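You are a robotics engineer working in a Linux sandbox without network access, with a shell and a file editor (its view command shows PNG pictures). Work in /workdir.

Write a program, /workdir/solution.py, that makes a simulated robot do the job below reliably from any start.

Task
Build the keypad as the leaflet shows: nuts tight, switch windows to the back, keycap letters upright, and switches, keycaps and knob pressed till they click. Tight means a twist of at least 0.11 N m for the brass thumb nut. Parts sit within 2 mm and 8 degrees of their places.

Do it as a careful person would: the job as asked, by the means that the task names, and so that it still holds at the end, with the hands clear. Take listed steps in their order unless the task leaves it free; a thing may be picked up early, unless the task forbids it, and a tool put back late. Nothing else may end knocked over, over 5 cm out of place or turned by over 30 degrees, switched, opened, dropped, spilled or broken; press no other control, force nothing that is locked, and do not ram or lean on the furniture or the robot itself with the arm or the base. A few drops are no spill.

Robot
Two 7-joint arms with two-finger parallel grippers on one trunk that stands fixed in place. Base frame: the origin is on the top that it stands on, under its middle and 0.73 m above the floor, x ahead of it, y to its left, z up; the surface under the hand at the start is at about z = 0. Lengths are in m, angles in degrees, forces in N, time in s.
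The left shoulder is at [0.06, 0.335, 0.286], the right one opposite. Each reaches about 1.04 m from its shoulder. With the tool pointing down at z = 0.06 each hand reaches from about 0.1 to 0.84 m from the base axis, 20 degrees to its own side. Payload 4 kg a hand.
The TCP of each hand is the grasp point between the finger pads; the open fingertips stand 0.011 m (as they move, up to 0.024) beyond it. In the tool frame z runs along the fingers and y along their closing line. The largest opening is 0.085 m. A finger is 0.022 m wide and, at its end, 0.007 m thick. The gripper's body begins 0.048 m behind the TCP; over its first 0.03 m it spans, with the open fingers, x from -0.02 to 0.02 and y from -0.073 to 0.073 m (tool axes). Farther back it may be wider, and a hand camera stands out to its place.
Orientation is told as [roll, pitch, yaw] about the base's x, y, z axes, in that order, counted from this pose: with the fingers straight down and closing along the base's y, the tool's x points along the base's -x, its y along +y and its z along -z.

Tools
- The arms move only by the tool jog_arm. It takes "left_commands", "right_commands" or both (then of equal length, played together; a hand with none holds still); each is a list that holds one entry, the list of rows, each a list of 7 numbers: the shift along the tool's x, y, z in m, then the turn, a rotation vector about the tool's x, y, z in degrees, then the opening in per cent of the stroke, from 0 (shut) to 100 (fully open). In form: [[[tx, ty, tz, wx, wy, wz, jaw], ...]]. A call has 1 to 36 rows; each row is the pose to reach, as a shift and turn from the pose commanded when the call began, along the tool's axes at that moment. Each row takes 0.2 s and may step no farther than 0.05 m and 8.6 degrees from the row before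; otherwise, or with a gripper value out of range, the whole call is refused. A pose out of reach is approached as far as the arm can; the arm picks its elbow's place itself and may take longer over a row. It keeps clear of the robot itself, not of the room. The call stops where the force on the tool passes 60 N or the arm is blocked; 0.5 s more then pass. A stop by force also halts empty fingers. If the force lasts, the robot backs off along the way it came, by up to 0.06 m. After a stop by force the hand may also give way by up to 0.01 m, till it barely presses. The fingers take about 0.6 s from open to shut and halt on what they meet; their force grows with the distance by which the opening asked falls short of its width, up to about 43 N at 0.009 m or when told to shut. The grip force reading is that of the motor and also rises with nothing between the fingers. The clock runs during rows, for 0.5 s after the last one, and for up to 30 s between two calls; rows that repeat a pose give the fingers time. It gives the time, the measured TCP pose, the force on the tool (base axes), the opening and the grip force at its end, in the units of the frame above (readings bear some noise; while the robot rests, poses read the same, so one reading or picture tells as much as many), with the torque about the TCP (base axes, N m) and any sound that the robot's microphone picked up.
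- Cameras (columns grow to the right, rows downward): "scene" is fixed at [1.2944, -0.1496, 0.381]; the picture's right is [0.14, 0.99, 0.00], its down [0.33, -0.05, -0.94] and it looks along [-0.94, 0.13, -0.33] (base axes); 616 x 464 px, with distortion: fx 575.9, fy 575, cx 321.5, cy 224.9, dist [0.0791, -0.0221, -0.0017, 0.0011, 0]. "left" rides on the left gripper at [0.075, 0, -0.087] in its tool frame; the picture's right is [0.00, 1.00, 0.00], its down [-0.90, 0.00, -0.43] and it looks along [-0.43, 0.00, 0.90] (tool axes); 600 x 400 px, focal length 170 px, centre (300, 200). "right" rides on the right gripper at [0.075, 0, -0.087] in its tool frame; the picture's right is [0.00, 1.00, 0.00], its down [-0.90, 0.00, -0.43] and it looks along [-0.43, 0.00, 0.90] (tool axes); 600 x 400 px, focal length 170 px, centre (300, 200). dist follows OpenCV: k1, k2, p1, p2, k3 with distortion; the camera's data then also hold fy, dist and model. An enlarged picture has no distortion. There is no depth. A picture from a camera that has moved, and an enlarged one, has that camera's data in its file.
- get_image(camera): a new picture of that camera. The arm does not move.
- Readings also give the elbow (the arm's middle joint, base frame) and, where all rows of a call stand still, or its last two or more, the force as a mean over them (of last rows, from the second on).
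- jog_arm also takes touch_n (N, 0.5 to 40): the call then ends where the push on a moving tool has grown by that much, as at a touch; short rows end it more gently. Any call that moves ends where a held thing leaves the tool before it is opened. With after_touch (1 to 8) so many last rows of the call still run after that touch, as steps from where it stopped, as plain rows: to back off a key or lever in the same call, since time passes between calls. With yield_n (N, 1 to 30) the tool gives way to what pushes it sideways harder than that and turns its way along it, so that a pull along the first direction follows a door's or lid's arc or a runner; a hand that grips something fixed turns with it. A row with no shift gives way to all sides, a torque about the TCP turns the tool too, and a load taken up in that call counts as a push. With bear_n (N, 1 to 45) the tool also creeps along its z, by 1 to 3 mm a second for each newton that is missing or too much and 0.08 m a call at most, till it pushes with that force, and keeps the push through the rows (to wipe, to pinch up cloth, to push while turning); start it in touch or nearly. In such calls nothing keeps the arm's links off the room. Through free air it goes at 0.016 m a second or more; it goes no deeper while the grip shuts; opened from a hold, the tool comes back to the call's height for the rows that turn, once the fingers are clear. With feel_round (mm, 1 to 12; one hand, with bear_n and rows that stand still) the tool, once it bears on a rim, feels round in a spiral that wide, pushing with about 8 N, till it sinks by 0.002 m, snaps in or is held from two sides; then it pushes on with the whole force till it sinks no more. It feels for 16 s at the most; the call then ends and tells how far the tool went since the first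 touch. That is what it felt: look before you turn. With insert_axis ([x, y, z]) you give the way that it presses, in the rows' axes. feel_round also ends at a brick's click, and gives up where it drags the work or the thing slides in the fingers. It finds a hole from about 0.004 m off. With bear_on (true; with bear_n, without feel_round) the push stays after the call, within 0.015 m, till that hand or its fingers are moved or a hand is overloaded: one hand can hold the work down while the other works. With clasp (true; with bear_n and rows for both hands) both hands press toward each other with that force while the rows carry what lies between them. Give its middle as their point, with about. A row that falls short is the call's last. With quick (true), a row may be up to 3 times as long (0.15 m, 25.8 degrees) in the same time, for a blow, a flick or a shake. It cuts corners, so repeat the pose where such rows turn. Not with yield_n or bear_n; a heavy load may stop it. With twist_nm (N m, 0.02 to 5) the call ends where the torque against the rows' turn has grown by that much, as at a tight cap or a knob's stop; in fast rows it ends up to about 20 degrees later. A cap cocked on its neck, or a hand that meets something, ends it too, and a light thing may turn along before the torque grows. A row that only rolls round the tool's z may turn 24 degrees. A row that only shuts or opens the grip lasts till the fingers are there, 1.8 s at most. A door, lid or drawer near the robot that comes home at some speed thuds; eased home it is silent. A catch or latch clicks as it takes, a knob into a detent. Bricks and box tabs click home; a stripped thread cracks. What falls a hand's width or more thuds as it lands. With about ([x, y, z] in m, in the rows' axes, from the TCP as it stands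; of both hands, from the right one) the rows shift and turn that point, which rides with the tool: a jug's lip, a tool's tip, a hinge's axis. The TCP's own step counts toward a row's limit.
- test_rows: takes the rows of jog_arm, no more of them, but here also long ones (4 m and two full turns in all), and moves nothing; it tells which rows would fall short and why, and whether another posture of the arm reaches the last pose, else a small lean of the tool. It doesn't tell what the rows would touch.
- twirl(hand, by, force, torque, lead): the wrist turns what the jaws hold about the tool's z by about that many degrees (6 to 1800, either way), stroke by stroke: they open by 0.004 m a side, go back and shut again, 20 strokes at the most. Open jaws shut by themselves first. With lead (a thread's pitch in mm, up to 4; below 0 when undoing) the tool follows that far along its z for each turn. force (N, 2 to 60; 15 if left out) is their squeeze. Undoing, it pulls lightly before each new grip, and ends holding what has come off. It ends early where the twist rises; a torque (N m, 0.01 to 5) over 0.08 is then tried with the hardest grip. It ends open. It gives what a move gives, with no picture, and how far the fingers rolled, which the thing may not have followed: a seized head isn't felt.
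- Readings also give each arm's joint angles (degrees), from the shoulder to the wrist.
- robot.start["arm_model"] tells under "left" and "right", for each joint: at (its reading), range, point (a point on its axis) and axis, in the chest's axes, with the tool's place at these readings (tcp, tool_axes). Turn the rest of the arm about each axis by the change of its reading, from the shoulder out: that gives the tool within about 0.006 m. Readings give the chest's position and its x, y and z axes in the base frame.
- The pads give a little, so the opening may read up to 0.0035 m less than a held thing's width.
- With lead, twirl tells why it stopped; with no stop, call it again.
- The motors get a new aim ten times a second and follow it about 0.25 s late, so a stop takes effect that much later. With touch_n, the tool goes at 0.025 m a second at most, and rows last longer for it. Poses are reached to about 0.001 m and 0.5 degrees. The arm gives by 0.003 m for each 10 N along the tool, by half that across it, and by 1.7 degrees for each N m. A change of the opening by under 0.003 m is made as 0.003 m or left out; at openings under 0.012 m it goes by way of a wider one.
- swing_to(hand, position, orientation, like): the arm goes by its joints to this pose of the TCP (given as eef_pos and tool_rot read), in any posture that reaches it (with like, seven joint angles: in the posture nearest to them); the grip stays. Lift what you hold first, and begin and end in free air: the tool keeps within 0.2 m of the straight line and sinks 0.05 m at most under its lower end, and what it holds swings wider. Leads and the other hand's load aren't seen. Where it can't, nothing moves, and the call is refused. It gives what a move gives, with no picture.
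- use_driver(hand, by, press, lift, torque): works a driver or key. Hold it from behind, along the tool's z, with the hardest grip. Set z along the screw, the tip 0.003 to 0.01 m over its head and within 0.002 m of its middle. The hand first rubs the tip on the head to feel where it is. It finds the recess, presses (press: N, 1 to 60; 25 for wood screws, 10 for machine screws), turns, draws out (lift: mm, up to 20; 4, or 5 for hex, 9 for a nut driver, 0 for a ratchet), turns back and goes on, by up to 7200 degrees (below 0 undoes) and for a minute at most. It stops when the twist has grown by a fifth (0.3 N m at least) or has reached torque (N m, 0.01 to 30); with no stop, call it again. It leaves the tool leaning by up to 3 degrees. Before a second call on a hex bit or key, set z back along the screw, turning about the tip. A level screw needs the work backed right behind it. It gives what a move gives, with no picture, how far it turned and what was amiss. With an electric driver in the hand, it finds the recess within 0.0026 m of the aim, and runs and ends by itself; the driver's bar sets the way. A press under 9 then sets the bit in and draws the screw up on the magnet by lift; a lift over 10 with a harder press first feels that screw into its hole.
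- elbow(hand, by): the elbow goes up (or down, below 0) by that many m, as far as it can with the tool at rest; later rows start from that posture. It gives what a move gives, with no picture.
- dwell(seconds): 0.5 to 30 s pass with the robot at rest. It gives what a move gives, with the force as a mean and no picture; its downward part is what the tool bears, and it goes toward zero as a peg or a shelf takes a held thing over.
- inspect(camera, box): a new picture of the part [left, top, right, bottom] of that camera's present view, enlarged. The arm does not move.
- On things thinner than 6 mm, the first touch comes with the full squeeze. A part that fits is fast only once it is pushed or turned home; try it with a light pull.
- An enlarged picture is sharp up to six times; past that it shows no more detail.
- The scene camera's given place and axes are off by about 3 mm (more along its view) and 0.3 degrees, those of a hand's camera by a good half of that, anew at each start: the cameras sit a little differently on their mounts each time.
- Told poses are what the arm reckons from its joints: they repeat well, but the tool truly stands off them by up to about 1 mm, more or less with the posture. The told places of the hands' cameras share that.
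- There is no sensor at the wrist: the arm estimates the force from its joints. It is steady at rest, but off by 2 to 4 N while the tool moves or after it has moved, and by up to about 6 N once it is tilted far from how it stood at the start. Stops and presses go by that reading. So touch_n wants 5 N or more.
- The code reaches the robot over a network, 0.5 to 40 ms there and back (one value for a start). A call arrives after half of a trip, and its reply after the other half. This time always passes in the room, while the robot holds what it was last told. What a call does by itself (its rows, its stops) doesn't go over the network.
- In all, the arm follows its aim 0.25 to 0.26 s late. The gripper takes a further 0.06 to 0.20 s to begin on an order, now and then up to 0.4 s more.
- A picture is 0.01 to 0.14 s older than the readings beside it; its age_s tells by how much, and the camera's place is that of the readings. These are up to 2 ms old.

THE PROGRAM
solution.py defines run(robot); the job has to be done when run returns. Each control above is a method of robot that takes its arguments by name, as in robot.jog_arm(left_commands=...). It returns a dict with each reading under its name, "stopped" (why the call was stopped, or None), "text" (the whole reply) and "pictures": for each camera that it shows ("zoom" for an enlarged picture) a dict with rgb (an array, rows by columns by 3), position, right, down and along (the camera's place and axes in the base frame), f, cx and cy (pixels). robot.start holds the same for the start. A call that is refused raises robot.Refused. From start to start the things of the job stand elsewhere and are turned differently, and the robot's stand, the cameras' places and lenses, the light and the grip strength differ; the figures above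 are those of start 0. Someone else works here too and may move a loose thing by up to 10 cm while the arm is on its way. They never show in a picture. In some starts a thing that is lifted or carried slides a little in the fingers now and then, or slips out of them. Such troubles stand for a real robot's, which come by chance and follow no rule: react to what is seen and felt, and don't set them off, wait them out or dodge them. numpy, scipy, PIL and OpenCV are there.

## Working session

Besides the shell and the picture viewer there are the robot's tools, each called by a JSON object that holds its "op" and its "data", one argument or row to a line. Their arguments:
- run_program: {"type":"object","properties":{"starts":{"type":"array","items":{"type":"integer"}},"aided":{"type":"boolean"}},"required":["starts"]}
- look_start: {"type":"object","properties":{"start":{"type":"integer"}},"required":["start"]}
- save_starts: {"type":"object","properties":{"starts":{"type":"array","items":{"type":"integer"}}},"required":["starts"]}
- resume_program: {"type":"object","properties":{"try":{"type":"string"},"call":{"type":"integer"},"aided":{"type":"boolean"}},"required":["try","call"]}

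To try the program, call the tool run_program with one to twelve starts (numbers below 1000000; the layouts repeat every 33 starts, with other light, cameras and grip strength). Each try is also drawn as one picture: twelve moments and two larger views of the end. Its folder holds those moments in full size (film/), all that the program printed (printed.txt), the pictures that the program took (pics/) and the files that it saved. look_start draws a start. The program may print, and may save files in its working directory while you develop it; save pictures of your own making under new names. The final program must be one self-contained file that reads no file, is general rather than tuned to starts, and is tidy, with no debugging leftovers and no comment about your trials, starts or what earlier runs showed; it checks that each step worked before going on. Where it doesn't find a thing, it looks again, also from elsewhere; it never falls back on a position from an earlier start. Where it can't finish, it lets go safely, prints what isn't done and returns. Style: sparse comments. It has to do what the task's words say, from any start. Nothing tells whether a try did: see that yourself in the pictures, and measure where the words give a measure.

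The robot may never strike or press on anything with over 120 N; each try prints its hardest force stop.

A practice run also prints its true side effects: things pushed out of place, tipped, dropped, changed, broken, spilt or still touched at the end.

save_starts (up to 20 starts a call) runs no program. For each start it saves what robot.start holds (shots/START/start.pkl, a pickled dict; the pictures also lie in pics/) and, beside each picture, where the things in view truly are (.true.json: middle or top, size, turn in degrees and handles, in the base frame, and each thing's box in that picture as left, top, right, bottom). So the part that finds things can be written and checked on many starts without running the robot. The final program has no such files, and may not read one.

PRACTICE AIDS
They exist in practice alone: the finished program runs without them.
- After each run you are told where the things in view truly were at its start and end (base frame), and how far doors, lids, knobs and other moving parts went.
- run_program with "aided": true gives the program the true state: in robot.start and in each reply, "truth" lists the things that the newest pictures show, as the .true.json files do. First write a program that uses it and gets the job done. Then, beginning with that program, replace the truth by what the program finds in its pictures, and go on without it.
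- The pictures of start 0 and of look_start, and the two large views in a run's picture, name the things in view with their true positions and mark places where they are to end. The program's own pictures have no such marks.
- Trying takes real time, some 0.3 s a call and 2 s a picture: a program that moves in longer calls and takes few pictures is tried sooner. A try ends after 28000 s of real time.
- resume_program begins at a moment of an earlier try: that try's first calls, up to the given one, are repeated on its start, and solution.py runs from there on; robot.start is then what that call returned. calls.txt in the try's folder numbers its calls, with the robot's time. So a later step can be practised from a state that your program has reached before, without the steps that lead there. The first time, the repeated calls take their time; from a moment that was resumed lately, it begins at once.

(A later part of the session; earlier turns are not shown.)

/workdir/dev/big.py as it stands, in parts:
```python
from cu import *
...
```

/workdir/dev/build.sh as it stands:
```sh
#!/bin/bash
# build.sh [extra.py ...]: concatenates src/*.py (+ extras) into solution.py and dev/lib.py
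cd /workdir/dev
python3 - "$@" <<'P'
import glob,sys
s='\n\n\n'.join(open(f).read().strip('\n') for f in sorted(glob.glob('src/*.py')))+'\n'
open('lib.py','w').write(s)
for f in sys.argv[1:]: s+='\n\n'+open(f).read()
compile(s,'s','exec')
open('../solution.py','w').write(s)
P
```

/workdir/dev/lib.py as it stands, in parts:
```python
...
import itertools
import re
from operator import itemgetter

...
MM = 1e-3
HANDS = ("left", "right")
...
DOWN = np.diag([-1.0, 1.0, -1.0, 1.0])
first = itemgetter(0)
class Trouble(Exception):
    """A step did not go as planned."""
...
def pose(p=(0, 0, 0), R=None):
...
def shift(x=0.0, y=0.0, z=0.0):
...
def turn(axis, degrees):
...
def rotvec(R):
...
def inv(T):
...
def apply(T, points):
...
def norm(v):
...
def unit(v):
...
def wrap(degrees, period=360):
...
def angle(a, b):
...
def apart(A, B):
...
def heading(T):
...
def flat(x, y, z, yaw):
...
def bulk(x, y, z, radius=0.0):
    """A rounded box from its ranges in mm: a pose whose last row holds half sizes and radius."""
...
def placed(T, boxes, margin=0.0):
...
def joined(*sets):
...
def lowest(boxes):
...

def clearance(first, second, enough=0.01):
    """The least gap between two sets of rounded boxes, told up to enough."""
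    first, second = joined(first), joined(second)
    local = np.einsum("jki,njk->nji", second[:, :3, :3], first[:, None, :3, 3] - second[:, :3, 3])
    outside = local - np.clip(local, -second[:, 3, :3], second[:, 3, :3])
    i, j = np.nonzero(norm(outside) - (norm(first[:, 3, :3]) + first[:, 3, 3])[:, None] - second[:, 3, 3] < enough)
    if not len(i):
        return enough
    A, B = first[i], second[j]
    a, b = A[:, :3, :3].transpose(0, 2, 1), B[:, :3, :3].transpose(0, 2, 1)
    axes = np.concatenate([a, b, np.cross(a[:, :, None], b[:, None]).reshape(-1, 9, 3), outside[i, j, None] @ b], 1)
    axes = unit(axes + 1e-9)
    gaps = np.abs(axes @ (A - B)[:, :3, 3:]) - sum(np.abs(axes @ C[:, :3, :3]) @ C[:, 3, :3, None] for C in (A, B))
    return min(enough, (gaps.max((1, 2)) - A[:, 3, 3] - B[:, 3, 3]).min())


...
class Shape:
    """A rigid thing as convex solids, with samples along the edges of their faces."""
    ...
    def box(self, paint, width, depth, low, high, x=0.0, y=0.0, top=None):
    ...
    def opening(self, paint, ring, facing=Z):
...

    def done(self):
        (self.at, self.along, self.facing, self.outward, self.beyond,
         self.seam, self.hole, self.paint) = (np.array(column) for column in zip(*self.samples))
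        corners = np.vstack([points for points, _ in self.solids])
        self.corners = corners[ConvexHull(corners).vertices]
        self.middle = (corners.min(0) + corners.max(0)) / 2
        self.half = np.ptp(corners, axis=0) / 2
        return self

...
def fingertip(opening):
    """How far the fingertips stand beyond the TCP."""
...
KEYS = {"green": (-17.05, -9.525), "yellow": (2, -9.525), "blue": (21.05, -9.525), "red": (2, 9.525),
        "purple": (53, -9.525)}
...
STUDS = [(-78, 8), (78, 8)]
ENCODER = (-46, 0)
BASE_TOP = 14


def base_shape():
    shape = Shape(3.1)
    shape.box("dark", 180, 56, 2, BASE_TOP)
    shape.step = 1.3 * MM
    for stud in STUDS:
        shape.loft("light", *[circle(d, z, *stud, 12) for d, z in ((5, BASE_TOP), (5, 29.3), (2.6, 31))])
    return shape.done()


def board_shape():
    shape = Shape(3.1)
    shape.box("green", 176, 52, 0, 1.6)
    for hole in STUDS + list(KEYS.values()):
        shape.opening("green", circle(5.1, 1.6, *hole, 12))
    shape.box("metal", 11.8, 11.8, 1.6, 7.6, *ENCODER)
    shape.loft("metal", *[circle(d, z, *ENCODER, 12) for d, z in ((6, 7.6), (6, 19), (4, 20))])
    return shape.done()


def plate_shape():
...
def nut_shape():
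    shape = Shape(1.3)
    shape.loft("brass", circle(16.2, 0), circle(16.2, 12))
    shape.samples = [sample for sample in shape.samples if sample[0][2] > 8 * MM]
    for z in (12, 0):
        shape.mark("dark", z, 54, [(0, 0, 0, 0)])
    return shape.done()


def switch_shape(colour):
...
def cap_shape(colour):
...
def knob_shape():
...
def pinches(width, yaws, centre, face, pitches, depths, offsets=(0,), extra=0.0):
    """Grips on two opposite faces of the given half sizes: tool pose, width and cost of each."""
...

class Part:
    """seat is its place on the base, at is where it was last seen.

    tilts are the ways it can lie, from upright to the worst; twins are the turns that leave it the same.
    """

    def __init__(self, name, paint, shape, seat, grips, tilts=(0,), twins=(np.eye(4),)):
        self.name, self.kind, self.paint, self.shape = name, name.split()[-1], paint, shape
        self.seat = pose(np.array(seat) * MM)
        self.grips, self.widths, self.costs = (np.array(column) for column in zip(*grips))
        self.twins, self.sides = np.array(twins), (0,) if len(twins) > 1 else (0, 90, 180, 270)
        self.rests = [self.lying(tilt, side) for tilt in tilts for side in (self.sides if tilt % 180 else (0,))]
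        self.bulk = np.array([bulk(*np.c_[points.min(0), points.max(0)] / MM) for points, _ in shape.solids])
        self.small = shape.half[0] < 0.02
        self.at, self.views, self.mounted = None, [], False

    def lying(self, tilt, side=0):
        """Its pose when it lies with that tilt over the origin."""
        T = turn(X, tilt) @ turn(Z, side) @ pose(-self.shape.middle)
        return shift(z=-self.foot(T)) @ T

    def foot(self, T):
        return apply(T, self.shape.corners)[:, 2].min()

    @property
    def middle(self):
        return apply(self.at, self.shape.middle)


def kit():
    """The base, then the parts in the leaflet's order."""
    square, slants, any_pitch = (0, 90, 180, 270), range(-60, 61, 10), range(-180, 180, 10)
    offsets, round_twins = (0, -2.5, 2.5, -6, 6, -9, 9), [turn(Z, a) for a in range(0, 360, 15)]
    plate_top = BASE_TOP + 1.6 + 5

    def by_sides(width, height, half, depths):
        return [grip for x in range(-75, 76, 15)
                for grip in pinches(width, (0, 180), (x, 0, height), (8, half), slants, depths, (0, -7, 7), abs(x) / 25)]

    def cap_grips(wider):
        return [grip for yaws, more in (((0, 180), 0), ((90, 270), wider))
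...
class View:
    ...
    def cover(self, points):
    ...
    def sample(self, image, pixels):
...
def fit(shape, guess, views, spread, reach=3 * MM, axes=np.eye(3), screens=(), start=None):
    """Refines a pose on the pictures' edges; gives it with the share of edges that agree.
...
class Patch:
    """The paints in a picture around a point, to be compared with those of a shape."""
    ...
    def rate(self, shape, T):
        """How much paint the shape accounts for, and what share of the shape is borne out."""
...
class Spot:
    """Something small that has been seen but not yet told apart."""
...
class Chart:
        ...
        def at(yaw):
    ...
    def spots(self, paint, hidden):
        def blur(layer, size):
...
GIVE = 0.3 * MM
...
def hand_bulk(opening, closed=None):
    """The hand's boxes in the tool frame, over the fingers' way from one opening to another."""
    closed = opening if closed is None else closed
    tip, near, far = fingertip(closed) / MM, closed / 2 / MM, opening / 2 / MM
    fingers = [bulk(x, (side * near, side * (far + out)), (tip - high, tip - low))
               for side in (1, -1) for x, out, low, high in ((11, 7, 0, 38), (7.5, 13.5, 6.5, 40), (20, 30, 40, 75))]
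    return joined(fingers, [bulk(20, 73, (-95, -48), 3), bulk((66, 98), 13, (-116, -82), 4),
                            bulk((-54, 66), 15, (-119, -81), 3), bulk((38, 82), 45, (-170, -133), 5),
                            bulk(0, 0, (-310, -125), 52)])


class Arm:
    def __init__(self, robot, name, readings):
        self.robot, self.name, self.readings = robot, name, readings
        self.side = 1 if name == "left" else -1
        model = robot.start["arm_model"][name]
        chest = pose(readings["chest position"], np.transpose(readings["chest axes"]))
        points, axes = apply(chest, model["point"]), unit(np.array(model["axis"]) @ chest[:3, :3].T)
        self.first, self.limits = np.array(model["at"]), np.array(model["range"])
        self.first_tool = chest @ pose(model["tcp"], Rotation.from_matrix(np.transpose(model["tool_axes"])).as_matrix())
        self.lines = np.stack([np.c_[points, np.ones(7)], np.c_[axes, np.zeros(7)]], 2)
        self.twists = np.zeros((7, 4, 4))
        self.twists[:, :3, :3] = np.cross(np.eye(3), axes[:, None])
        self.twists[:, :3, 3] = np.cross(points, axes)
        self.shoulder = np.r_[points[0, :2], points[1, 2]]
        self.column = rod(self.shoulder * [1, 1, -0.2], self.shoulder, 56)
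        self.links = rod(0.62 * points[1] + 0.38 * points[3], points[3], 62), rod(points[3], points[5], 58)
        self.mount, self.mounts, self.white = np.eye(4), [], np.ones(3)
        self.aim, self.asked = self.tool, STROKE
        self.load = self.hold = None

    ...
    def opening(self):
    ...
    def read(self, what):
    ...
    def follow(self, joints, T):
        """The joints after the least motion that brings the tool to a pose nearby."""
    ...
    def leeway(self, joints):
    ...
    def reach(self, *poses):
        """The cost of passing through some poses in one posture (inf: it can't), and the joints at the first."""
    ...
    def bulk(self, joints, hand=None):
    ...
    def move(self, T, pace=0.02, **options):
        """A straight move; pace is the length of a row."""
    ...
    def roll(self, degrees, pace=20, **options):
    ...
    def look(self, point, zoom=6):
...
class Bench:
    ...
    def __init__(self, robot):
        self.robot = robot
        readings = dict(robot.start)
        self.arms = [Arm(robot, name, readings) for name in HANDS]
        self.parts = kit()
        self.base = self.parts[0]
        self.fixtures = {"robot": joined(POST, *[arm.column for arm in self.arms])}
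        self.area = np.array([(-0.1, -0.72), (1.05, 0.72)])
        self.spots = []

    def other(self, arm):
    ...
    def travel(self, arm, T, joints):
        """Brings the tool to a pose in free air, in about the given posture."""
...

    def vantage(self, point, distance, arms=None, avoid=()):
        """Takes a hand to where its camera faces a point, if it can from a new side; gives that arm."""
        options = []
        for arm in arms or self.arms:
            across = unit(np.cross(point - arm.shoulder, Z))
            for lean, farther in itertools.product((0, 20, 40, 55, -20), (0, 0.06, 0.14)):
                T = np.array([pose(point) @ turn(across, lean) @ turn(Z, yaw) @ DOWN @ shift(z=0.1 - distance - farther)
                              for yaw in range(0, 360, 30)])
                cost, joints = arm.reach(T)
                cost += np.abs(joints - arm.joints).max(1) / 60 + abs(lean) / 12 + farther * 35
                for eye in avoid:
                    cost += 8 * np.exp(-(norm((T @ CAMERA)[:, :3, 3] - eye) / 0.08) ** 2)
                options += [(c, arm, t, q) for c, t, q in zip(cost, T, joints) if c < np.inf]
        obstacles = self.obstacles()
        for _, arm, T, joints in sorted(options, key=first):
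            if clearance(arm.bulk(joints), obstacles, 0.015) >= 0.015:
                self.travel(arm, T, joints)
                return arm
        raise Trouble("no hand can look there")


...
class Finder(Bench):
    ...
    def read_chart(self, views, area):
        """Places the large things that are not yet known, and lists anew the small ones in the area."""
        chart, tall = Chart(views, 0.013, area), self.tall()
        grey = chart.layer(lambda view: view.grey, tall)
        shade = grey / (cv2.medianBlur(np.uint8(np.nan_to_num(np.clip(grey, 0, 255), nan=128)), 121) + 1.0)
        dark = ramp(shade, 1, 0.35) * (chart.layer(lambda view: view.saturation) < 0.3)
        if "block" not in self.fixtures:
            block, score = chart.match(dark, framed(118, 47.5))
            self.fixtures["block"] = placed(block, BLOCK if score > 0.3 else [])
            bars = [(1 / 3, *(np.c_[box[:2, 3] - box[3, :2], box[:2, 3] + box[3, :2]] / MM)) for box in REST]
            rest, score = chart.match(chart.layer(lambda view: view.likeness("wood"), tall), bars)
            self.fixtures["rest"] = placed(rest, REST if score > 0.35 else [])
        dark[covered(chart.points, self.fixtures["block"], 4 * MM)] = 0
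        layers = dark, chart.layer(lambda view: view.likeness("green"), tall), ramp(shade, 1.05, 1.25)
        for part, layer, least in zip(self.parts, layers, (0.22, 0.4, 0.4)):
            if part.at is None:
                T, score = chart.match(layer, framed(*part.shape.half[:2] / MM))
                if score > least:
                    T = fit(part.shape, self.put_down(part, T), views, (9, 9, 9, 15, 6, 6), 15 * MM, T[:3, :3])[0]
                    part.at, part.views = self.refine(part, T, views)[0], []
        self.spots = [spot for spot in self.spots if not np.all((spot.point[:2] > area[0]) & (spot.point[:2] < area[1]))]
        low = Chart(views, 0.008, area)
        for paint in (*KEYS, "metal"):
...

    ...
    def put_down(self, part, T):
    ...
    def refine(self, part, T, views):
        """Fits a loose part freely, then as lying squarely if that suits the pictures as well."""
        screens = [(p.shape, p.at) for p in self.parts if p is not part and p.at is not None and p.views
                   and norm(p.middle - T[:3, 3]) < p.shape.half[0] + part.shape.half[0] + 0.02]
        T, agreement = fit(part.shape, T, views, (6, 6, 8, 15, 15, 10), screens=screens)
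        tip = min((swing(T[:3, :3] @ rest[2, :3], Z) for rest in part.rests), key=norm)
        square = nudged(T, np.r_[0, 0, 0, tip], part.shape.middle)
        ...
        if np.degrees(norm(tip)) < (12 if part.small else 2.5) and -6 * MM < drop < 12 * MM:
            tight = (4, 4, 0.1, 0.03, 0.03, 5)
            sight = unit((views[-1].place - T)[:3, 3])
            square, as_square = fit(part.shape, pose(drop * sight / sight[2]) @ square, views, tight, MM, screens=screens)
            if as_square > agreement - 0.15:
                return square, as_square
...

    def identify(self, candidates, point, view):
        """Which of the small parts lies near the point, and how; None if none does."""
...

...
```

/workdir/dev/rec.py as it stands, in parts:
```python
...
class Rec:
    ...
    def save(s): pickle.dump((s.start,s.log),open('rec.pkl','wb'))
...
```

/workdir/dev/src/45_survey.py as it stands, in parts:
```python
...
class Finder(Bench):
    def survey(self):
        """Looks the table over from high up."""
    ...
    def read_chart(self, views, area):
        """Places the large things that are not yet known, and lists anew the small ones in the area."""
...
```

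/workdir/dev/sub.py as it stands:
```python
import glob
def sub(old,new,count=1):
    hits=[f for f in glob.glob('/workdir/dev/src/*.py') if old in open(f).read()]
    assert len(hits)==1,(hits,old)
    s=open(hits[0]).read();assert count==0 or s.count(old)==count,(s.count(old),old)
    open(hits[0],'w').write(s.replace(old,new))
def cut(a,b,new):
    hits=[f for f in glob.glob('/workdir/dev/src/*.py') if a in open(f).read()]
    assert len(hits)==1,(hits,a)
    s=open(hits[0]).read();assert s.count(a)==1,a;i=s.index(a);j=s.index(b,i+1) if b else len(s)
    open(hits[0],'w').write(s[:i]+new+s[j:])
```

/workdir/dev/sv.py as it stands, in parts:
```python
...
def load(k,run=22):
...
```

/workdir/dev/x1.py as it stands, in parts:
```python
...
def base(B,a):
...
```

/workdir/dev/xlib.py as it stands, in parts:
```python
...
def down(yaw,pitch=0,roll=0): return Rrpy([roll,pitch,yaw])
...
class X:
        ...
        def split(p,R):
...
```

View /tmp/m.png

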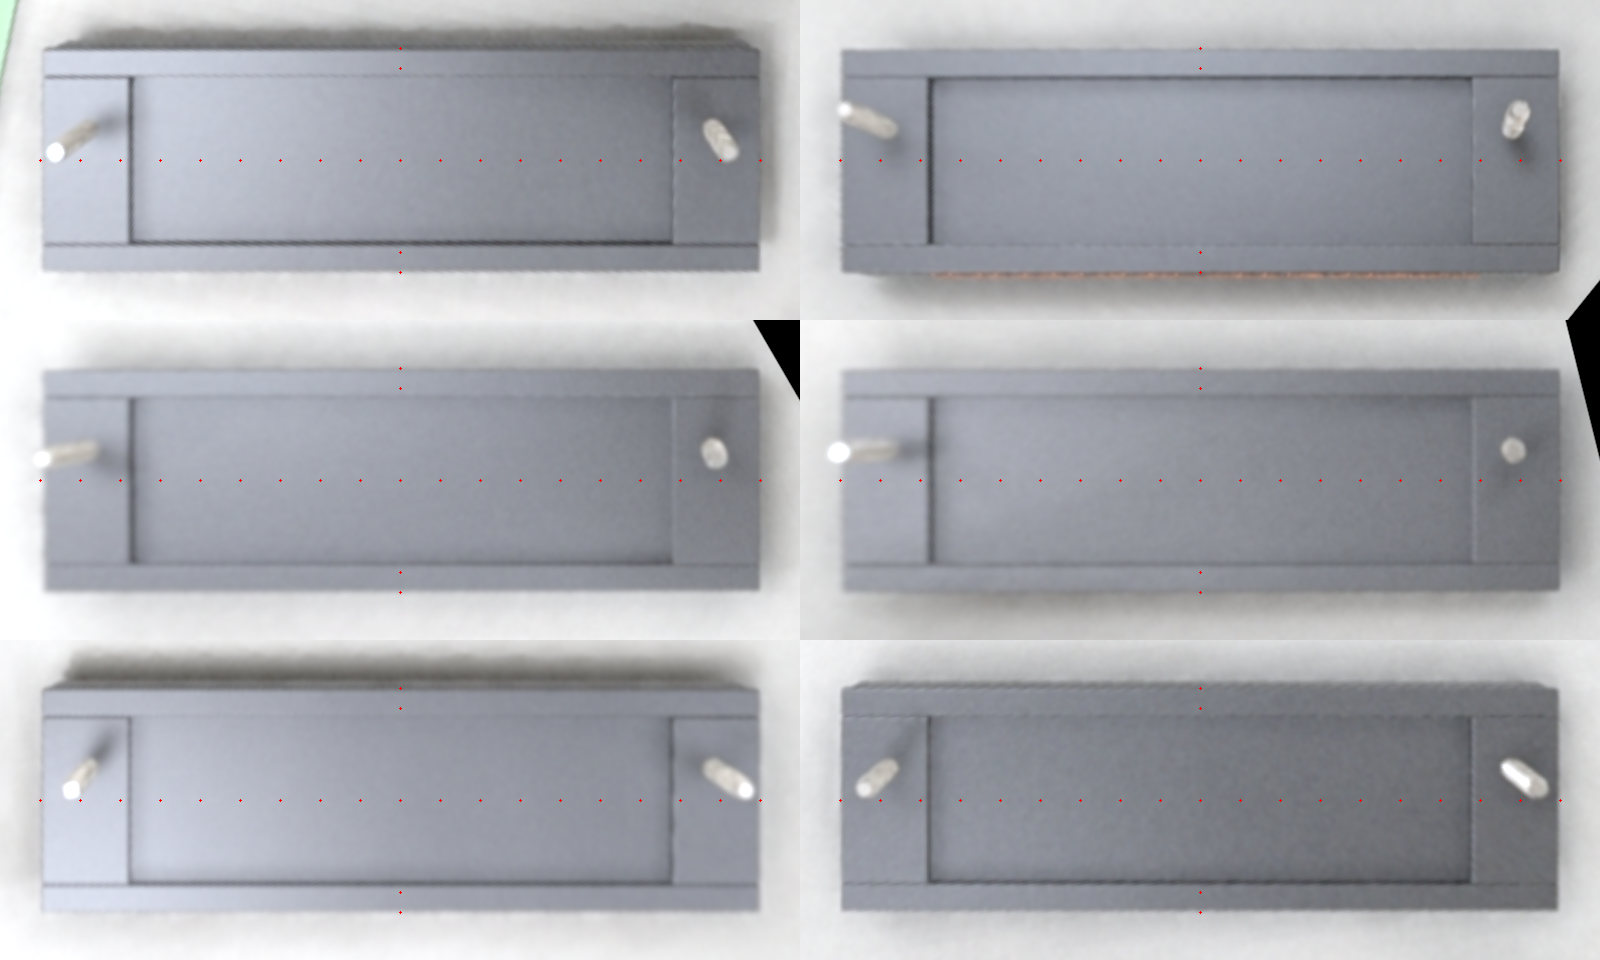

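```bash
cd /workdir/dev; python3 - <<'P'
from sub import *
sub('''    shape.box("dark", 180, 56, 2, BASE_TOP)
''','''    shape.box("dark", 179.4, 55.6, 0, BASE_TOP)
    shape.above(BASE_TOP - 1)
''')
sub('''    shape.samples = [sample for sample in shape.samples if sample[0][2] > 8 * MM]
''','''    shape.above(8)
''')
sub('''    def done(self):
''','''    def above(self, z):
        """Leaves out the lower edges, which shadows blur."""
        self.samples = [sample for sample in self.samples if sample[0][2] > z * MM]

    def done(self):
''')
sub('''                    T = fit(part.shape, self.put_down(part, T), views, (9, 9, 9, 15, 6, 6), 15 * MM, T[:3, :3])[0]
                    part.at, part.views = self.refine(part, T, views)[0], []
''','''                    part.at, part.known = self.catch(part, self.put_down(part, T), views)[1], False
''')
sub('''p.at is not None and p.views
''','''p.at is not None and p.known
''')
sub('''self.at, self.views, self.mounted = None, [], False''','''self.at, self.known, self.mounted = None, False, False''')
sub('''        T, agreement = fit(part.shape, T, views, (6, 6, 8, 15, 15, 10), screens=screens)
''','''        if part is self.base:
            return fit(part.shape, T, views, LEVEL, screens=screens)
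        T, agreement = fit(part.shape, T, views, (6, 6, 8, 15, 15, 10), screens=screens)
''')
sub('''            tight = (4, 4, 0.1, 0.03, 0.03, 5)
''','')
sub('views, tight, MM, screens=screens)','views, LEVEL, MM, screens=screens)')
sub('if as_square > agreement - 0.15:','if as_square > agreement - (0.3 if part.foot(T) < -MM else 0.15):')
sub('''(90,))]
''','''(90,))]
LEVEL = (5, 5, 0.1, 0.03, 0.03, 5)
''')
sub('''    def identify(self''','''    def catch(self, part, T, views):
        """Fits a large part from a rough guess."""
        spread = LEVEL if part is self.base else (9, 9, 9, 15, 6, 6)
        return self.refine(part, fit(part.shape, T, views, spread, 14 * MM, T[:3, :3])[0], views)[::-1]

    def locate(self, part, views):
        """Where a large part lies and which way round, or None if the pictures leave that in doubt."""
        found = []
        for T in (part.at, part.at @ turn(Z, 180)):
            for _ in range(2):
                agreement, T = max((self.catch(part, T @ shift(x * MM), views) for x in (0, -10, 10)), key=first)
            found.append((agreement, T))
        (second, _), (best, T) = sorted(found, key=first)
        return T if best > max(0.55, second + 0.05) else None

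    def identify(self''')
P
bash build.sh; sed -i 's/^        r=\[B.refine.*/        r=[]\n        for T in (p.at,p.at@turn(Z,180)):\n            for _ in range(2): ag,T=max((B.catch(p,T@shift(x*MM),[v]) for x in (0,-10,10)),key=first)\n            r.append((T,ag))\n        T,ag=max(r,key=lambda x:x[1])/' big.py; rm /tmp/sv*.pkl; time python3 - < big.py
```

```text
1 | base 0.57 0.80 [ 0.4  0.1 -0.5] -0 t0/0 | board 0.95 0.59 [0.4 0.3 0. ] -0 t0/0 | plate 1.00 0.67 [ 0.8 -0.1 -0.5] -0 t0/0
5 | plate 0.65 1.00 [-0.7 -0.3 -0.5] 0 t0/0 | base 0.82 0.61 [-0.9 -0.5 -0.5] -0 t0/0 | board 0.98 0.58 [-0.9 -0.1  0. ] -0 t0/0
12 | base 0.98 0.52 [-0.3  0.2 -0.5] -0 t0/0 | plate 0.65 1.00 [ 1.  -0.3 -0.5] 0 t0/0 | board 0.66 0.59 [-0.6  0.2 -0.2] 0 t14/13
13 | base 0.28 0.89 [ 0.5  1.1 -0.5] 0 t0/0 | plate 0.63 1.00 [ 1.2  0.  -0.5] -0 t0/0 | board 0.58 0.89 [ 1.6  2.1 -0. ] 0 t0/0
16 | board 0.68 0.55 [0.8 0.3 1.9] 0 t5/5 | plate 1.00 0.64 [-0.1 -0.6 -0.5] -0 t0/0 | base 0.54 0.95 [ 0.1 -0.7 -0.5] 0 t0/0
20 | board 0.59 0.95 [ 0.4 -0.6 -0. ] 0 t0/0 | base 0.56 0.86 [-0.1 -0.4 -0.5] 0 t0/0 | plate 0.65 1.00 [-0.3 -0.4 -0.5] 0 t0/0
25 | plate 0.65 0.99 [-0.6  0.6 -0.5] -0 t0/0 | board 0.95 0.58 [-0.8 -0.2  0. ] 0 t0/0 | base 0.55 0.92 [-0.4  0.3 -0.5] -1 t0/0
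26 | plate 0.66 1.00 [ 1.4 -0.8 -0.5] 0 t0/0 | base 0.57 0.82 [ 0.3 -1.3 -0.5] -0 t0/0 | board 0.95 0.59 [-0.1  0.2 -0. ] 0 t0/0
28 | base 0.25 0.81 [ 0.3 -0.2 -0.5] 0 t0/0 | plate 0.65 0.99 [-1.4  0.6 -0.5] 0 t0/0 | board 0.67 0.59 [ 0.2 -0.3  0.3] -0 t6/6
29 | base 0.57 0.99 [ 1.1  0.8 -0.5] -0 t0/0 | board 0.58 0.88 [-0.4  0.2 -0.9] 0 t7/7 | plate 1.00 0.67 [-0.4  0.  -0.5] -0 t0/0
real	0m51.857s
user	1m15.906s
sys	0m1.859s
```

```bash
cd /workdir/dev; python3 -V; python3 - <<'P'
import pickle
s=pickle.load(open('/workdir/shots/0/start.pkl','rb'));print(s['arm_model']['left']['range'])
from sub import *
sub('import re\n','from collections import namedtuple\nfrom functools import cache\n')
sub('''shape.opening("green", circle''','''shape.opening("metal", circle''')
cut('def clearance(first',None,'''def gaps(boxes, others, enough):
    """For each of the other boxes, its least gap to the first ones, told up to enough."""
    boxes, others = joined(boxes), joined(others)
    local = np.einsum("jki,njk->nji", others[:, :3, :3], boxes[:, None, :3, 3] - others[:, :3, 3])
    outside = local - np.clip(local, -others[:, 3, :3], others[:, 3, :3])
    i, j = np.nonzero(norm(outside) - (norm(boxes[:, 3, :3]) + boxes[:, 3, 3])[:, None] - others[:, 3, 3] < enough)
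    A, B = boxes[i], others[j]
    a, b = A[:, :3, :3].transpose(0, 2, 1), B[:, :3, :3].transpose(0, 2, 1)
    axes = np.concatenate([a, b, np.cross(a[:, :, None], b[:, None]).reshape(-1, 9, 3), outside[i, j, None] @ b], 1)
    axes = unit(axes + 1e-9)
    along = np.abs(axes @ (A - B)[:, :3, 3:]) - sum(np.abs(axes @ C[:, :3, :3]) @ C[:, 3, :3, None] for C in (A, B))
    least = np.full(len(others), enough)
    np.minimum.at(least, j, along.max((1, 2)) - A[:, 3, 3] - B[:, 3, 3])
    return least


def clearance(boxes, others, enough=0.01):
    return gaps(boxes, others, enough).min()
''')
sub('''    def above(self, z):''','''    def join(self, other, offset):
        self.samples += [(at + offset, *rest) for at, *rest in other.samples]
        self.solids += [(points + offset, paint) for points, paint in other.solids]
        self.planes += [planes + np.outer(planes[:, :3] @ offset, (0, 0, 0, 1)) for planes in other.planes]
        self.plane_paints += other.plane_paints

    def above(self, z):''')
sub('''               for side in (1, -1) for x, out, low, high in ((11, 7, 0, 38), (7.5, 13.5, 6.5, 40), (20, 30, 40, 75))]''',
'''               for x, out, low, high in ((8.5, 7, 0, 3), (11, 7, 2.5, 38), (7.5, 13.5, 6.5, 40), (20, 30, 40, 75))
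               for side in (1, -1)]''')
cut('class Part:',None,'''class Part:
    """seat is its place on the base, at is where it was last seen, known is whether that was from close by.

    tilts are the ways it can lie, from upright to the worst; twins are the turns that leave it the same;
    proud is how far it stands over its seat before it is pressed or screwed down.
    """

    def __init__(self, name, paint, shape, seat, grips, proud=0, tilts=(0,), twins=(np.eye(4),)):
        self.name, self.kind, self.paint, self.shape = name, name.split()[-1], paint, shape
        self.seat, self.proud = pose(np.array(seat) * MM), proud * MM
        self.grips, self.widths, self.costs = (np.array(column) for column in zip(*grips))
        self.tilts, self.twins, self.sides = tilts, np.array(twins), (0,) if len(twins) > 1 else SQUARE
        self.rests = [self.lying(tilt, side) for tilt in tilts for side in (self.sides if tilt % 180 else (0,))]
        self.bulk = np.array([bulk(*np.c_[points.min(0), points.max(0)] / MM) for points, _ in shape.solids])
        self.small = shape.half[0] < 0.02
        self.at, self.missed_at, self.known, self.mounted, self.done = None, None, False, False, False

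    def lying(self, tilt, side=0):
        """Its pose when it lies with that tilt over the origin."""
        T = turn(X, tilt) @ turn(Z, side) @ pose(-self.shape.middle)
        return shift(z=-self.foot(T)) @ T

    def foot(self, T):
        return apply(T, self.shape.corners)[:, 2].min()

    @property
    def middle(self):
        return apply(self.at, self.shape.middle)

    def missing(self, T):
        """Notes that it is not at the pose where it should be."""
        self.at, self.missed_at = None, apply(T, self.shape.middle)
        self.known = self.mounted = self.done = False
        return Trouble(f"the {self.name} is not where it should be")


def kit():
    """The base, then the parts in the leaflet's order."""
    slants, any_pitch = range(-60, 61, 10), range(-180, 180, 10)
    offsets, round_twins = (0, -2.5, 2.5, -6, 6, -9, 9), [turn(Z, a) for a in range(0, 360, 15)]
    plate_top = BASE_TOP + 1.6 + 5

    def by_sides(width, height, half, depths):
        return [grip for x in range(-75, 76, 15)
                for grip in pinches(width, (0, 180), (x, 0, height), (8, half), slants, depths, (0, -7, 7), abs(x) / 25)]

    def cap_grips(wider):
        return [grip for yaws, more in (((0, 180), 0), ((90, 270), wider))
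                for grip in pinches(17.45 + more, yaws, (0, 0, 2.6), (7, 1.6), any_pitch, (0.5, 1.6, 3.5, 6), offsets)]

    nut_grips = pinches(16.2, (0,), (0, 0, 7), (2, 5), any_pitch, (1.5, 3, 5.5), offsets)
    switch_grips = pinches(15.6, SQUARE, (0, 0, 8.4), (7, 0.3), any_pitch, (0.4, 2, 4, 6), offsets)
    return [
        Part("base", "dark", base_shape(), (0, 0, 0), by_sides(56, 8, 5, (2, 5.5))),
        Part("board", "green", board_shape(), (0, 0, BASE_TOP),
             pinches(11.8, SQUARE, (*ENCODER, 5), (5.5, 2.5), slants, (0, 1, 2.4), offsets)),
        Part("plate", "light", plate_shape(), (0, 0, BASE_TOP + 1.6), by_sides(52, 3, 2, (0.7, 2, 4))),
        *[Part(f"{side} nut", "brass", nut_shape(), (*stud, plate_top), nut_grips, 4.4, (0, 90), round_twins)
          for side, stud in zip(HANDS, STUDS)],
        *[Part(f"{colour} switch", colour, switch_shape(colour), (*key, plate_top - 7.8), switch_grips, 1.2, (0, 30, 104, 142))
          for colour, key in KEYS.items()],
        *[Part(f"{colour} keycap", colour, cap_shape(colour), (*key, plate_top + 6.1),
               cap_grips(4.76 * (colour == "purple")), 1.7, (0, 105, 180)) for colour, key in KEYS.items()],
        Part("knob", "metal", knob_shape(), (*ENCODER, plate_top + 2.1),
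             pinches(20.8, (0,), (0, 0, 9), (2, 6), any_pitch, (2, 4, 7), offsets), 1.7, (0, 90, 180), round_twins)]
''')
sub('BASE_TOP = 14\n','BASE_TOP = 14\nSQUARE = (0, 90, 180, 270)\n')
sub('''        self.spots = []
''','''        self.spots, self.tried = [], []
''')
cut('    def vantage(self',None,'''    def staleness(self, tools, reach):
        """A cost for tool poses like those that have been tried in vain."""
        return sum(np.exp(-(norm(tools[..., :3, 3] - T[:3, 3]) / reach) ** 2
                          - 3 * np.sum((tools - T)[..., :3, :3] ** 2, (-1, -2))) for T in self.tried)

    def vantage(self, point, distance):
        """Takes a hand to where its camera faces a point, if it can from a new side; gives that arm."""
        options = []
        for arm in self.arms:
            across = unit(np.cross(point - arm.shoulder, Z))
            for lean, farther in itertools.product((0, 20, 40, 55, -20), (0, 0.06, 0.14)):
                T = np.array([pose(point) @ turn(across, lean) @ turn(Z, yaw) @ DOWN @ shift(z=0.1 - distance - farther)
                              for yaw in range(0, 360, 30)])
                cost, joints = arm.reach(T)
                cost += np.abs(joints - arm.joints).max(1) / 60 + abs(lean) / 12 + farther * 35 + 6 * self.staleness(T, 0.04)
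                options += [(c, arm, t, q) for c, t, q in zip(cost, T, joints) if c < np.inf]
        obstacles = self.obstacles()
        for _, arm, T, joints in sorted(options, key=first):
            if clearance(arm.bulk(joints), obstacles, 0.02) >= 0.02:
                self.tried.append(T)
                self.travel(arm, T, joints)
                return arm
        raise Trouble("no hand can look there")
''')
s=open('src/45_survey.py').read()
s+='''
    def views(self, arm, part, T):
        if part.small:
            return [arm.look(apply(T, part.shape.middle))]
        return [arm.look(apply(T, part.shape.middle + x * X), 3.5) for x in (-0.06, 0.06)]

    def find(self, part):
        """Looks for a loose part until it has been seen from close by."""
        (x0, y0), (x1, y1) = self.area
        last = [] if part.missed_at is None else [part.missed_at]
        grid = [np.array([x, y, 0]) for y in np.linspace(y0 + 0.15, y1 - 0.15, 4) for x in np.arange(0.18, x1 - 0.1, 0.3)]
        for place in last + [None] + last + grid:
            if part.known or self.search(part):
                return
            if place is None:
                self.survey()
            else:
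                view = self.vantage(place, 0.3).look(place, 1.8)
                self.read_chart([view], np.clip([place[:2] - 0.17, place[:2] + 0.17], *self.area))
        if not self.search(part):
            raise Trouble(f"the {part.name} is not to be found")

    def search(self, part):
        if part.small:
            paint = "yellow" if part.paint == "brass" else part.paint
            for spot in sorted(self.spots, key=lambda spot: -spot.strength):
                if spot.paint == paint and spot in self.spots and not part.known:
                    self.study(spot)
        elif part.at is not None:
            T = self.locate(part, [self.vantage(part.middle, 0.24).look(part.middle, 2.5)])
            part.missed_at, part.at, part.known = part.middle, T, T is not None
        return part.known

    def study(self, spot):
        """Finds out from close by what a spot is."""
        paints = [spot.paint] + ["brass"] * (spot.paint == "yellow")
        loose = sorted((part for part in self.parts[3:] if part.paint in paints and not part.mounted), key=lambda p: p.known)
        try:
            view = self.vantage(spot.point, 0.19).look(spot.point)
        finally:
            self.spots.remove(spot)
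        found = self.identify(list({part.kind: part for part in loose[::-1]}.values()), spot.point, view)
        if found:
            part, part.at = found
            part.known = True
            self.spots = [spot for spot in self.spots if norm((spot.point - part.middle)[:2]) > 0.012]

    def review(self, arm, part):
        """Checks that a loose part still lies where it was seen."""
        views = self.views(arm, part, part.at)
        T, quality = self.refine(part, part.at, views)
        if part.small:
            quality = min(quality, Patch(views[0], part.middle, part.paint).rate(part.shape, T)[1])
        if quality < 0.55:
            raise part.missing(part.at)
        part.at = T
'''
open('src/45_survey.py','w').write(s)
open('src/50_handle.py','w').write('''# ---------------------------------------------------------------- picking and placing

BACK, UP = shift(z=-0.05), shift(z=0.045)
PLAY = 4 * MM
Stance = namedtuple("Stance", "cost arm at grip width joints")


class Handler(Finder):
    def crowding(self, stance, part, play, obstacles):
        """A cost for how near the hand comes to things; inf if it would touch any."""
        T, hand = stance.at @ stance.grip, hand_bulk(stance.width + 2 * play, stance.width + 2 * MM)
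        near = gaps(placed(T, hand), obstacles, 3 * MM)
        if (near.min() < 0.1 * MM or clearance(placed(stance.grip, hand), part.bulk) < 0.5 * MM
                or clearance(placed(np.array([T @ BACK, UP @ T]), hand), obstacles) < 0.009
                or clearance(stance.arm.bulk(stance.joints, []), obstacles, 0.012) < 0.012):
            return np.inf
        return np.sum((1 - near / (3 * MM)) ** 2)

    def cheapest(self, part, arms, poses, grips, widths, costs, play, onward=lambda arm, grip: 0):
        """The best way for a hand to hold a part in one of some poses, or None."""
        tools, obstacles, options, best = poses[:, None] @ grips, self.obstacles(part), [], None
        costs = costs + np.where(lowest(placed(tools, hand_bulk(max(widths) + 2 * play, max(widths)))) > 0.6 * MM, 0, np.inf)
        i, k = np.nonzero(np.isfinite(costs))
        for arm in arms:
            T = tools[i, k]
            cost, joints = arm.reach(T, T @ BACK, UP @ T)
            cost += costs[i, k] + np.abs(joints - arm.joints).max(-1) / 200 + self.staleness(T, 0.01)
            options += [(cost[n], arm, n, joints[n]) for n in np.flatnonzero(np.isfinite(cost))]
        limit = np.inf
        for cost, arm, n, joints in sorted(options, key=first):
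            if cost >= limit:
                break
            stance = Stance(cost, arm, poses[i[n]], grips[k[n]], widths[k[n]], joints)
            cost += self.crowding(stance, part, play, obstacles)
            cost += onward(arm, k[n]) if cost < limit else 0
            if cost < limit and arm.leeway(arm.follow(joints, tools[i[n], k[n]])).min() > 3:
                limit, best = cost, stance._replace(cost=cost)
        return best

    def seating(self, arm, part, grip, width):
        """How a hand with this grip brings the part onto its seat, or None."""
        if part is self.base or angle(grip[:3, 2], -Z) > 15:
            return None
        return self.cheapest(part, [arm], self.base.at @ part.seat @ part.twins, grip[None], [width], 0, MM)

    def ways_down(self, part, grips, width):
        """The poses in which a part can be let go of, and the cost of each with each grip."""
        tilts = {*part.tilts, *(15, 30) * int(part.small)}
        poses = np.array([part.lying(tilt, side) for tilt in tilts for side in (SQUARE if tilt % 180 else (0,))])
        tools = poses[:, None] @ grips
        tilt, lean = np.degrees(np.arccos(np.clip([poses[:, None, 2, 2] + 0 * grips[:, 0, 0], -tools[..., 2, 2]], -1, 1)))
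        free = (lowest(placed(tools, hand_bulk(width + 2 * PLAY, width))) > 0.6 * MM) & (np.abs(tools[..., 2, 1]) < 0.15)
        return poses, np.where(free, tilt / 5 + (lean / 45) ** 2, np.inf)

    def plan(self, part):
        """A grasp with which the part can go to its seat, or else be put down in a better way."""
        @cache
        def onward(arm, k):
            stance = self.seating(arm, part, part.grips[k], part.widths[k])
            return stance.cost if stance else np.inf

        poses = part.at @ part.twins
        straight = np.where(part.grips[:, 2, 2] < -0.999, part.costs, np.inf)
        stance = self.cheapest(part, self.arms, poses, part.grips, part.widths, straight, PLAY, onward)
        costs = part.costs + self.ways_down(part, part.grips, part.widths.max())[1].min(0)
        stance = stance or self.cheapest(part, self.arms, poses, part.grips, part.widths, costs, PLAY)
        if not stance:
            raise Trouble(f"no hand can take the {part.name}")
        return stance

    def approach(self, arm, T, joints):
        off, turned = apart(arm.aim, T)
        if off < 0.01 and turned < 10:
            arm.move(T)
        else:
            self.travel(arm, T, joints)

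    def pick(self, part):
        for _ in range(3):
            stance, before = self.plan(part), part.at
            arm, tool = stance.arm, stance.at @ stance.grip
            arm.grip(stance.width + 2 * PLAY)
            self.approach(arm, tool @ BACK, stance.joints)
            self.review(arm, part)
            moved = part.at @ inv(before)
            off, turned = apart(tool, moved @ tool)
            if off < 3 * MM and turned < 6:
                break
        tool = moved @ tool
        self.tried.append(tool)
        if arm.move(tool, 0.005, touch_n=12)["stopped"] and apart(arm.tool, tool)[0] > 2 * MM:
            raise Trouble(f"the fingers met something at the {part.name}")
        arm.grip(max(stance.width - 0.012, 0))
        arm.load, arm.width = part, stance.width
        arm.hold = pose((inv(arm.tool) @ tool)[:3, 3] * [1, 0, 1]) @ inv(stance.grip)
        part.at, part.known = None, False
        arm.move(UP @ tool, 0.008)
        self.check_hold(arm)
        return arm

    def check_hold(self, arm):
        """Measures how the part sits in the fingers."""
        part, guess = arm.load, arm.tool @ arm.hold
        if arm.opening < arm.width - 7 * MM:
            arm.load = None
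            raise part.missing(guess)
        views = self.views(arm, part, guess)
        T, agreement = fit(part.shape, guess, views, (2, 0.3, 1, 0.5, 3, 0.5), axes=arm.tool[:3, :3])
        if agreement < 0.5:
            raise Trouble(f"the {part.name} sits badly in the fingers")
        arm.hold = inv(arm.tool) @ T

    def sites(self, part):
        """Free places on the table that both hands reach, the best first."""
        points = np.array([(x, y, 0) for x in np.arange(0.2, 0.62, 0.015) for y in np.arange(-0.3, 0.31, 0.015)])
        room = np.min([norm(np.maximum(np.abs(apply(inv(box), points + 0.01 * Z)) - box[3, :3], 0)) - box[3, 3]
                       for box in self.obstacles(part)[1:]], 0)
        score = np.minimum(room, part.shape.half[0] + 0.05) - 0.1 * norm(points - (0.4, 0, 0))
        for _ in range(5):
            site = points[score.argmax()]
            score[norm(points - site) < 0.06] = -1
            yield site

    def put_aside(self, arm):
        part, grip = arm.load, inv(arm.hold)[None]
        ways, costs = self.ways_down(part, grip, arm.width)
        options = [(flat(*site, yaw) @ T, cost + rank / 2) for rank, site in enumerate(self.sites(part))
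                   for T, cost in zip(ways, costs[:, 0]) if cost < np.inf for yaw in range(0, 360, 20)]
        obstacles = self.obstacles()[1:]
        options = [(T, cost + 2 * T[0, 2]) for T, cost in options if part.small or clearance(placed(T, part.bulk), obstacles) >= 0.01]
        poses, costs = (np.array(column) for column in zip(*options))
        stance = self.cheapest(part, [arm], poses, grip, [arm.width], costs[:, None], PLAY)
        if not stance:
            raise Trouble(f"there is no room for the {part.name}")
        self.approach(arm, UP @ stance.at @ stance.grip, stance.joints)
        self.check_hold(arm)
        arm.move(shift(z=-0.5 * MM) @ stance.at @ inv(arm.hold), 0.004, touch_n=10)
        self.let_go(arm, stance.at, PLAY)
        if part.small:
            part.at, part.missed_at = None, part.middle
            self.spots.append(Spot(part.missed_at, "yellow" if part.paint == "brass" else part.paint, 9))

    def let_go(self, arm, T, play):
        arm.grip(arm.width + 2 * play)
        arm.load.at, arm.load = T, None
        arm.move(arm.aim @ BACK, 0.008)
''')
open('src/60_build.py','w').write('''# ---------------------------------------------------------------- the assembly

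def clicked(reply):
    return "snap" in reply["text"] or "click" in reply["text"]


class Builder(Handler):
    def sight_keypad(self, arm, shots):
        """Measures anew where the keypad stands, as this arm reckons it."""
        shape = Shape(1)
        for part in self.parts:
            if part.mounted:
                shape.join(part.shape, part.seat[:3, 3])
        for view in shots if arm.load else ():
            view.cover(apply(view.tool @ arm.hold, arm.load.shape.corners + MM * unit(arm.load.shape.corners - arm.load.shape.middle)))
        T, agreement = fit(shape.done(), self.base.at, shots, (3, 3, 0.5, 0.1, 0.1, 2))
        if agreement < 0.5:
            raise Trouble("the keypad is not where it was")
        for part in self.parts:
            if part.mounted:
                part.at = T @ part.seat

    def line_up(self, arm, seat):
        """The tool pose that puts the held part on a seat, from fresh pictures of both."""
        over = UP @ self.base.at @ seat @ inv(arm.hold)
        if arm.load.small:
            shots = [arm.look((self.base.at @ seat)[:3, 3], 4.5)]
        else:
            shots = []
            for side in (0.05, -0.05):
                arm.move(pose(side * self.base.at[:3, 1]) @ over)
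                shots += self.views(arm, self.base, self.base.at)
        self.sight_keypad(arm, shots)
        arm.move(shift(z=0.022) @ self.base.at @ seat @ inv(arm.hold))
        self.check_hold(arm)
        return self.base.at @ seat @ inv(arm.hold)

    def mount(self, arm, stance):
        part, seat = arm.load, inv(self.base.at) @ stance.at
        self.approach(arm, UP @ stance.at @ stance.grip, stance.joints)
        for _ in range(5):
            self.check_hold(arm)
            goal = self.line_up(arm, seat)
            reply = arm.jog([shift(z=z) @ goal for z in np.linspace(0.022, part.proud - 2.5 * MM, 14)], touch_n=9)
            if (arm.tool - goal)[2, 3] < part.proud + MM:
                break
            arm.move(UP @ goal, 0.008)
        else:
            raise Trouble(f"the {part.name} does not go in")
        part.done = not part.proud or clicked(reply) or part.kind != "nut" and self.press(arm, goal)
        arm.move(shift(z=(arm.tool - goal)[2, 3]) @ goal, 0.003)
        self.let_go(arm, stance.at, MM)
        part.mounted = True

    def press(self, arm, goal):
        return any(clicked(arm.move(shift(z=-GIVE * force) @ goal, 0.0015)) for force in (15, 25, 35, 45))

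    def screw(self, nut):
        yaws, width = np.arange(0, 360, 15), nut.widths[0]
        grips = np.array([shift(z=0.006 + fingertip(width)) @ turn(Z, yaw) @ DOWN for yaw in yaws])
        hand, obstacles = hand_bulk(width + 2 * PLAY, width), self.obstacles(nut)
        free = np.array([clearance(placed(nut.at @ grip, hand), obstacles) > 2 * MM for grip in grips])
        room = np.min(np.where(free, 105, np.abs(wrap(yaws[:, None] - yaws))), 1) - 15
        options = []
        for arm in self.arms:
            cost, joints = arm.reach(nut.at @ grips, UP @ nut.at @ grips)
            half = np.minimum(room, arm.leeway(joints)[:, 6] - 10)
            cost += np.abs(joints - arm.joints).max(-1) / 100 - half / 15
            options += [(c, arm, g, q, h) for c, g, q, h in zip(cost, grips, joints, half) if c < np.inf and h >= 15]
        if not options:
            raise Trouble(f"no hand can turn the {nut.name}")
        _, arm, grip, joints, half = min(options, key=first)
        arm.grip(width + 2 * PLAY)
        self.approach(arm, UP @ nut.at @ grip, joints)
        self.sight_keypad(arm, [arm.look(nut.middle, 4.5)])
        middle = nut.at @ grip
        arm.move(middle, 0.008)
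        arm.roll(-half)
        for k in range(int(3000 / half / 2)):
            twist = self.stroke(arm, width - 1.7 * MM, 2 * half, 12, 8)
            print('stroke', k, round(twist, 3), arm.tool[:3,3]/MM)
            arm.move(middle @ turn(Z, half))
            arm.roll(-2 * half)
            if twist > 0.09:
                break
        for k in range(2):
            twist = self.stroke(arm, 0, 25, 3, 15)
            print('tight', k, round(twist, 3))
            arm.move(middle @ turn(Z, -half))
        arm.move(UP @ arm.aim)
        self.sight_keypad(arm, self.views(arm, self.base, self.base.at))
        nut.done = True

    def stroke(self, arm, opening, degrees, pace, push):
        """Turns what is between the open fingers and lets go; gives the twist at the end."""
        wide = arm.asked
        arm.grip(opening)
        arm.roll(degrees, pace, bear_n=push)
        loaded = arm.read("ft_torque")[2]
        arm.aim = shift(z=(arm.tool - arm.aim)[2, 3] + MM) @ arm.aim if False else arm.aim
        arm.asked = wide
        arm.jog([shift(z=GIVE * push) @ arm.aim] * 3)
        return loaded - arm.read("ft_torque")[2]

    def bring(self, part):
        self.find(part)
        arm = self.pick(part)
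        stance = self.seating(arm, part, inv(arm.hold), arm.width)
        if stance:
            self.mount(arm, stance)
        else:
            self.put_aside(arm)
''')
sub('self.load = self.hold = None','self.load = self.hold = self.width = None')
P
cat > dbg.py <<'P'
_fit=fit
LAST={}
def fit(shape,guess,views,*a,**k):
    r=_fit(shape,guess,views,*a,**k);LAST.update(shape=shape,guess=guess,views=views,T=r[0],ag=r[1]);return r
def hook(cls,name,after):
    f=getattr(cls,name)
    def g(s,*a,**k):
        t0=time.process_time();r=None
        try: r=f(s,*a,**k);return r
        except Trouble as e: r=e;raise
        finally:
            try: msg=after(s,r,*a)
            except Exception as e: msg='?'+repr(e)
            if msg is not None: print('#%d t%.0f'%(s.robot.n,s.arms[0].readings['clock']),name,msg,'!! %s'%r if isinstance(r,Trouble) else '','cpu%.0f'%(time.process_time()-t0) if time.process_time()-t0>4 else '')
    setattr(cls,name,g)
def fitmsg(R=np.eye(3)):
    L=LAST;m=L['shape'].middle
    return 'ag%.2f d%s r%s'%(L['ag'],np.round(R.T@(apply(L['T'],m)-apply(L['guess'],m))/MM,1),np.round(np.degrees(R.T@rotvec(L['T']@inv(L['guess']))),1))
def pz(T): return '%s y%.0f t%.0f'%(np.round(T[:3,3]/MM,1),heading(T),angle(T[:3,2],Z)) if T is not None else 'None'
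def st(r): return '%s c%.1f lean%.0f pitch%.0f tip%s'%(r.arm.name[0],r.cost,angle((r.at@r.grip)[:3,2],-Z),angle(r.grip[:3,2],-Z),np.round(apply(r.grip,fingertip(r.width)*Z)/MM,1)) if isinstance(r,Stance) else ''
hook(Finder,'survey',lambda s,r:'%d spots'%len(s.spots))
hook(Finder,'locate',lambda s,r,p,v:p.name+' '+pz(r))
hook(Finder,'identify',lambda s,r,c,pt,v:r[0].name+' '+pz(r[1]) if r else 'nothing %s %s'%(c[0].paint,pt))
hook(Finder,'review',lambda s,r,a,p:p.name+' '+pz(p.at)+' ag%.2f'%LAST['ag'])
hook(Handler,'plan',lambda s,r,p:p.name+' '+st(r))
hook(Handler,'check_hold',lambda s,r,a,*_:'w%.1f '%(a.opening/MM)+fitmsg(a.tool[:3,:3]))
hook(Handler,'put_aside',lambda s,r,a:'')
hook(Builder,'sight_keypad',lambda s,r,a,*_:pz(s.base.at)+' '+fitmsg())
hook(Builder,'press',lambda s,r,a,g:'%s dz%.1f F%s'%(r,(a.tool-g)[2,3]/MM,a.read('contact_force')))
_jog=Arm.jog
def jog(s,poses,**o):
    r=_jog(s,poses,**o)
    if o.get('touch_n')==9 or r['stopped'] or 'heard' in r['text'] and 'snap' not in r['text']: print('#%d'%s.robot.n,'  jog err',np.round((inv(poses[-1])@s.tool)[:3,3]/MM,1),'F',s.read('contact_force')@s.tool[:3,:3],str(r['stopped'])[:40],[l for l in r['text'].split('\n') if 'heard' in l])
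    return r
Arm.jog=jog
P
cat > /tmp/e.py <<'P'
def run(robot):
    B=Builder(Rec(robot))
    try:
        B.survey();B.find(B.base)
        if B.base.at[0,3]>.7 or B.base.at[0,3]<.13: B.bring(B.base);B.find(B.base)
        B.base.mounted=True
        for p in B.parts[1:]:
            B.tried=[]
            for _ in range(4):
                try: B.bring(p)
                except Trouble as e:
                    print('TROUBLE',e)
                    if 'should be' not in str(e): raise
                if p.mounted: break
            else: return
            if p.kind=='nut': B.screw(p)
    except Exception: traceback.print_exc(limit=-2,file=__import__('sys').stdout)
    finally: B.robot.save()
P
bash build.sh rec.py dbg.py /tmp/e.py
```

```text
Python 3.13.15
[[-175.0, 175.0], [-126.0, 126.0], [-175.0, 175.0], [2.0, 145.0], [-175.0, 175.0], [-117.0, 117.0], [-175.0, 175.0]]
```

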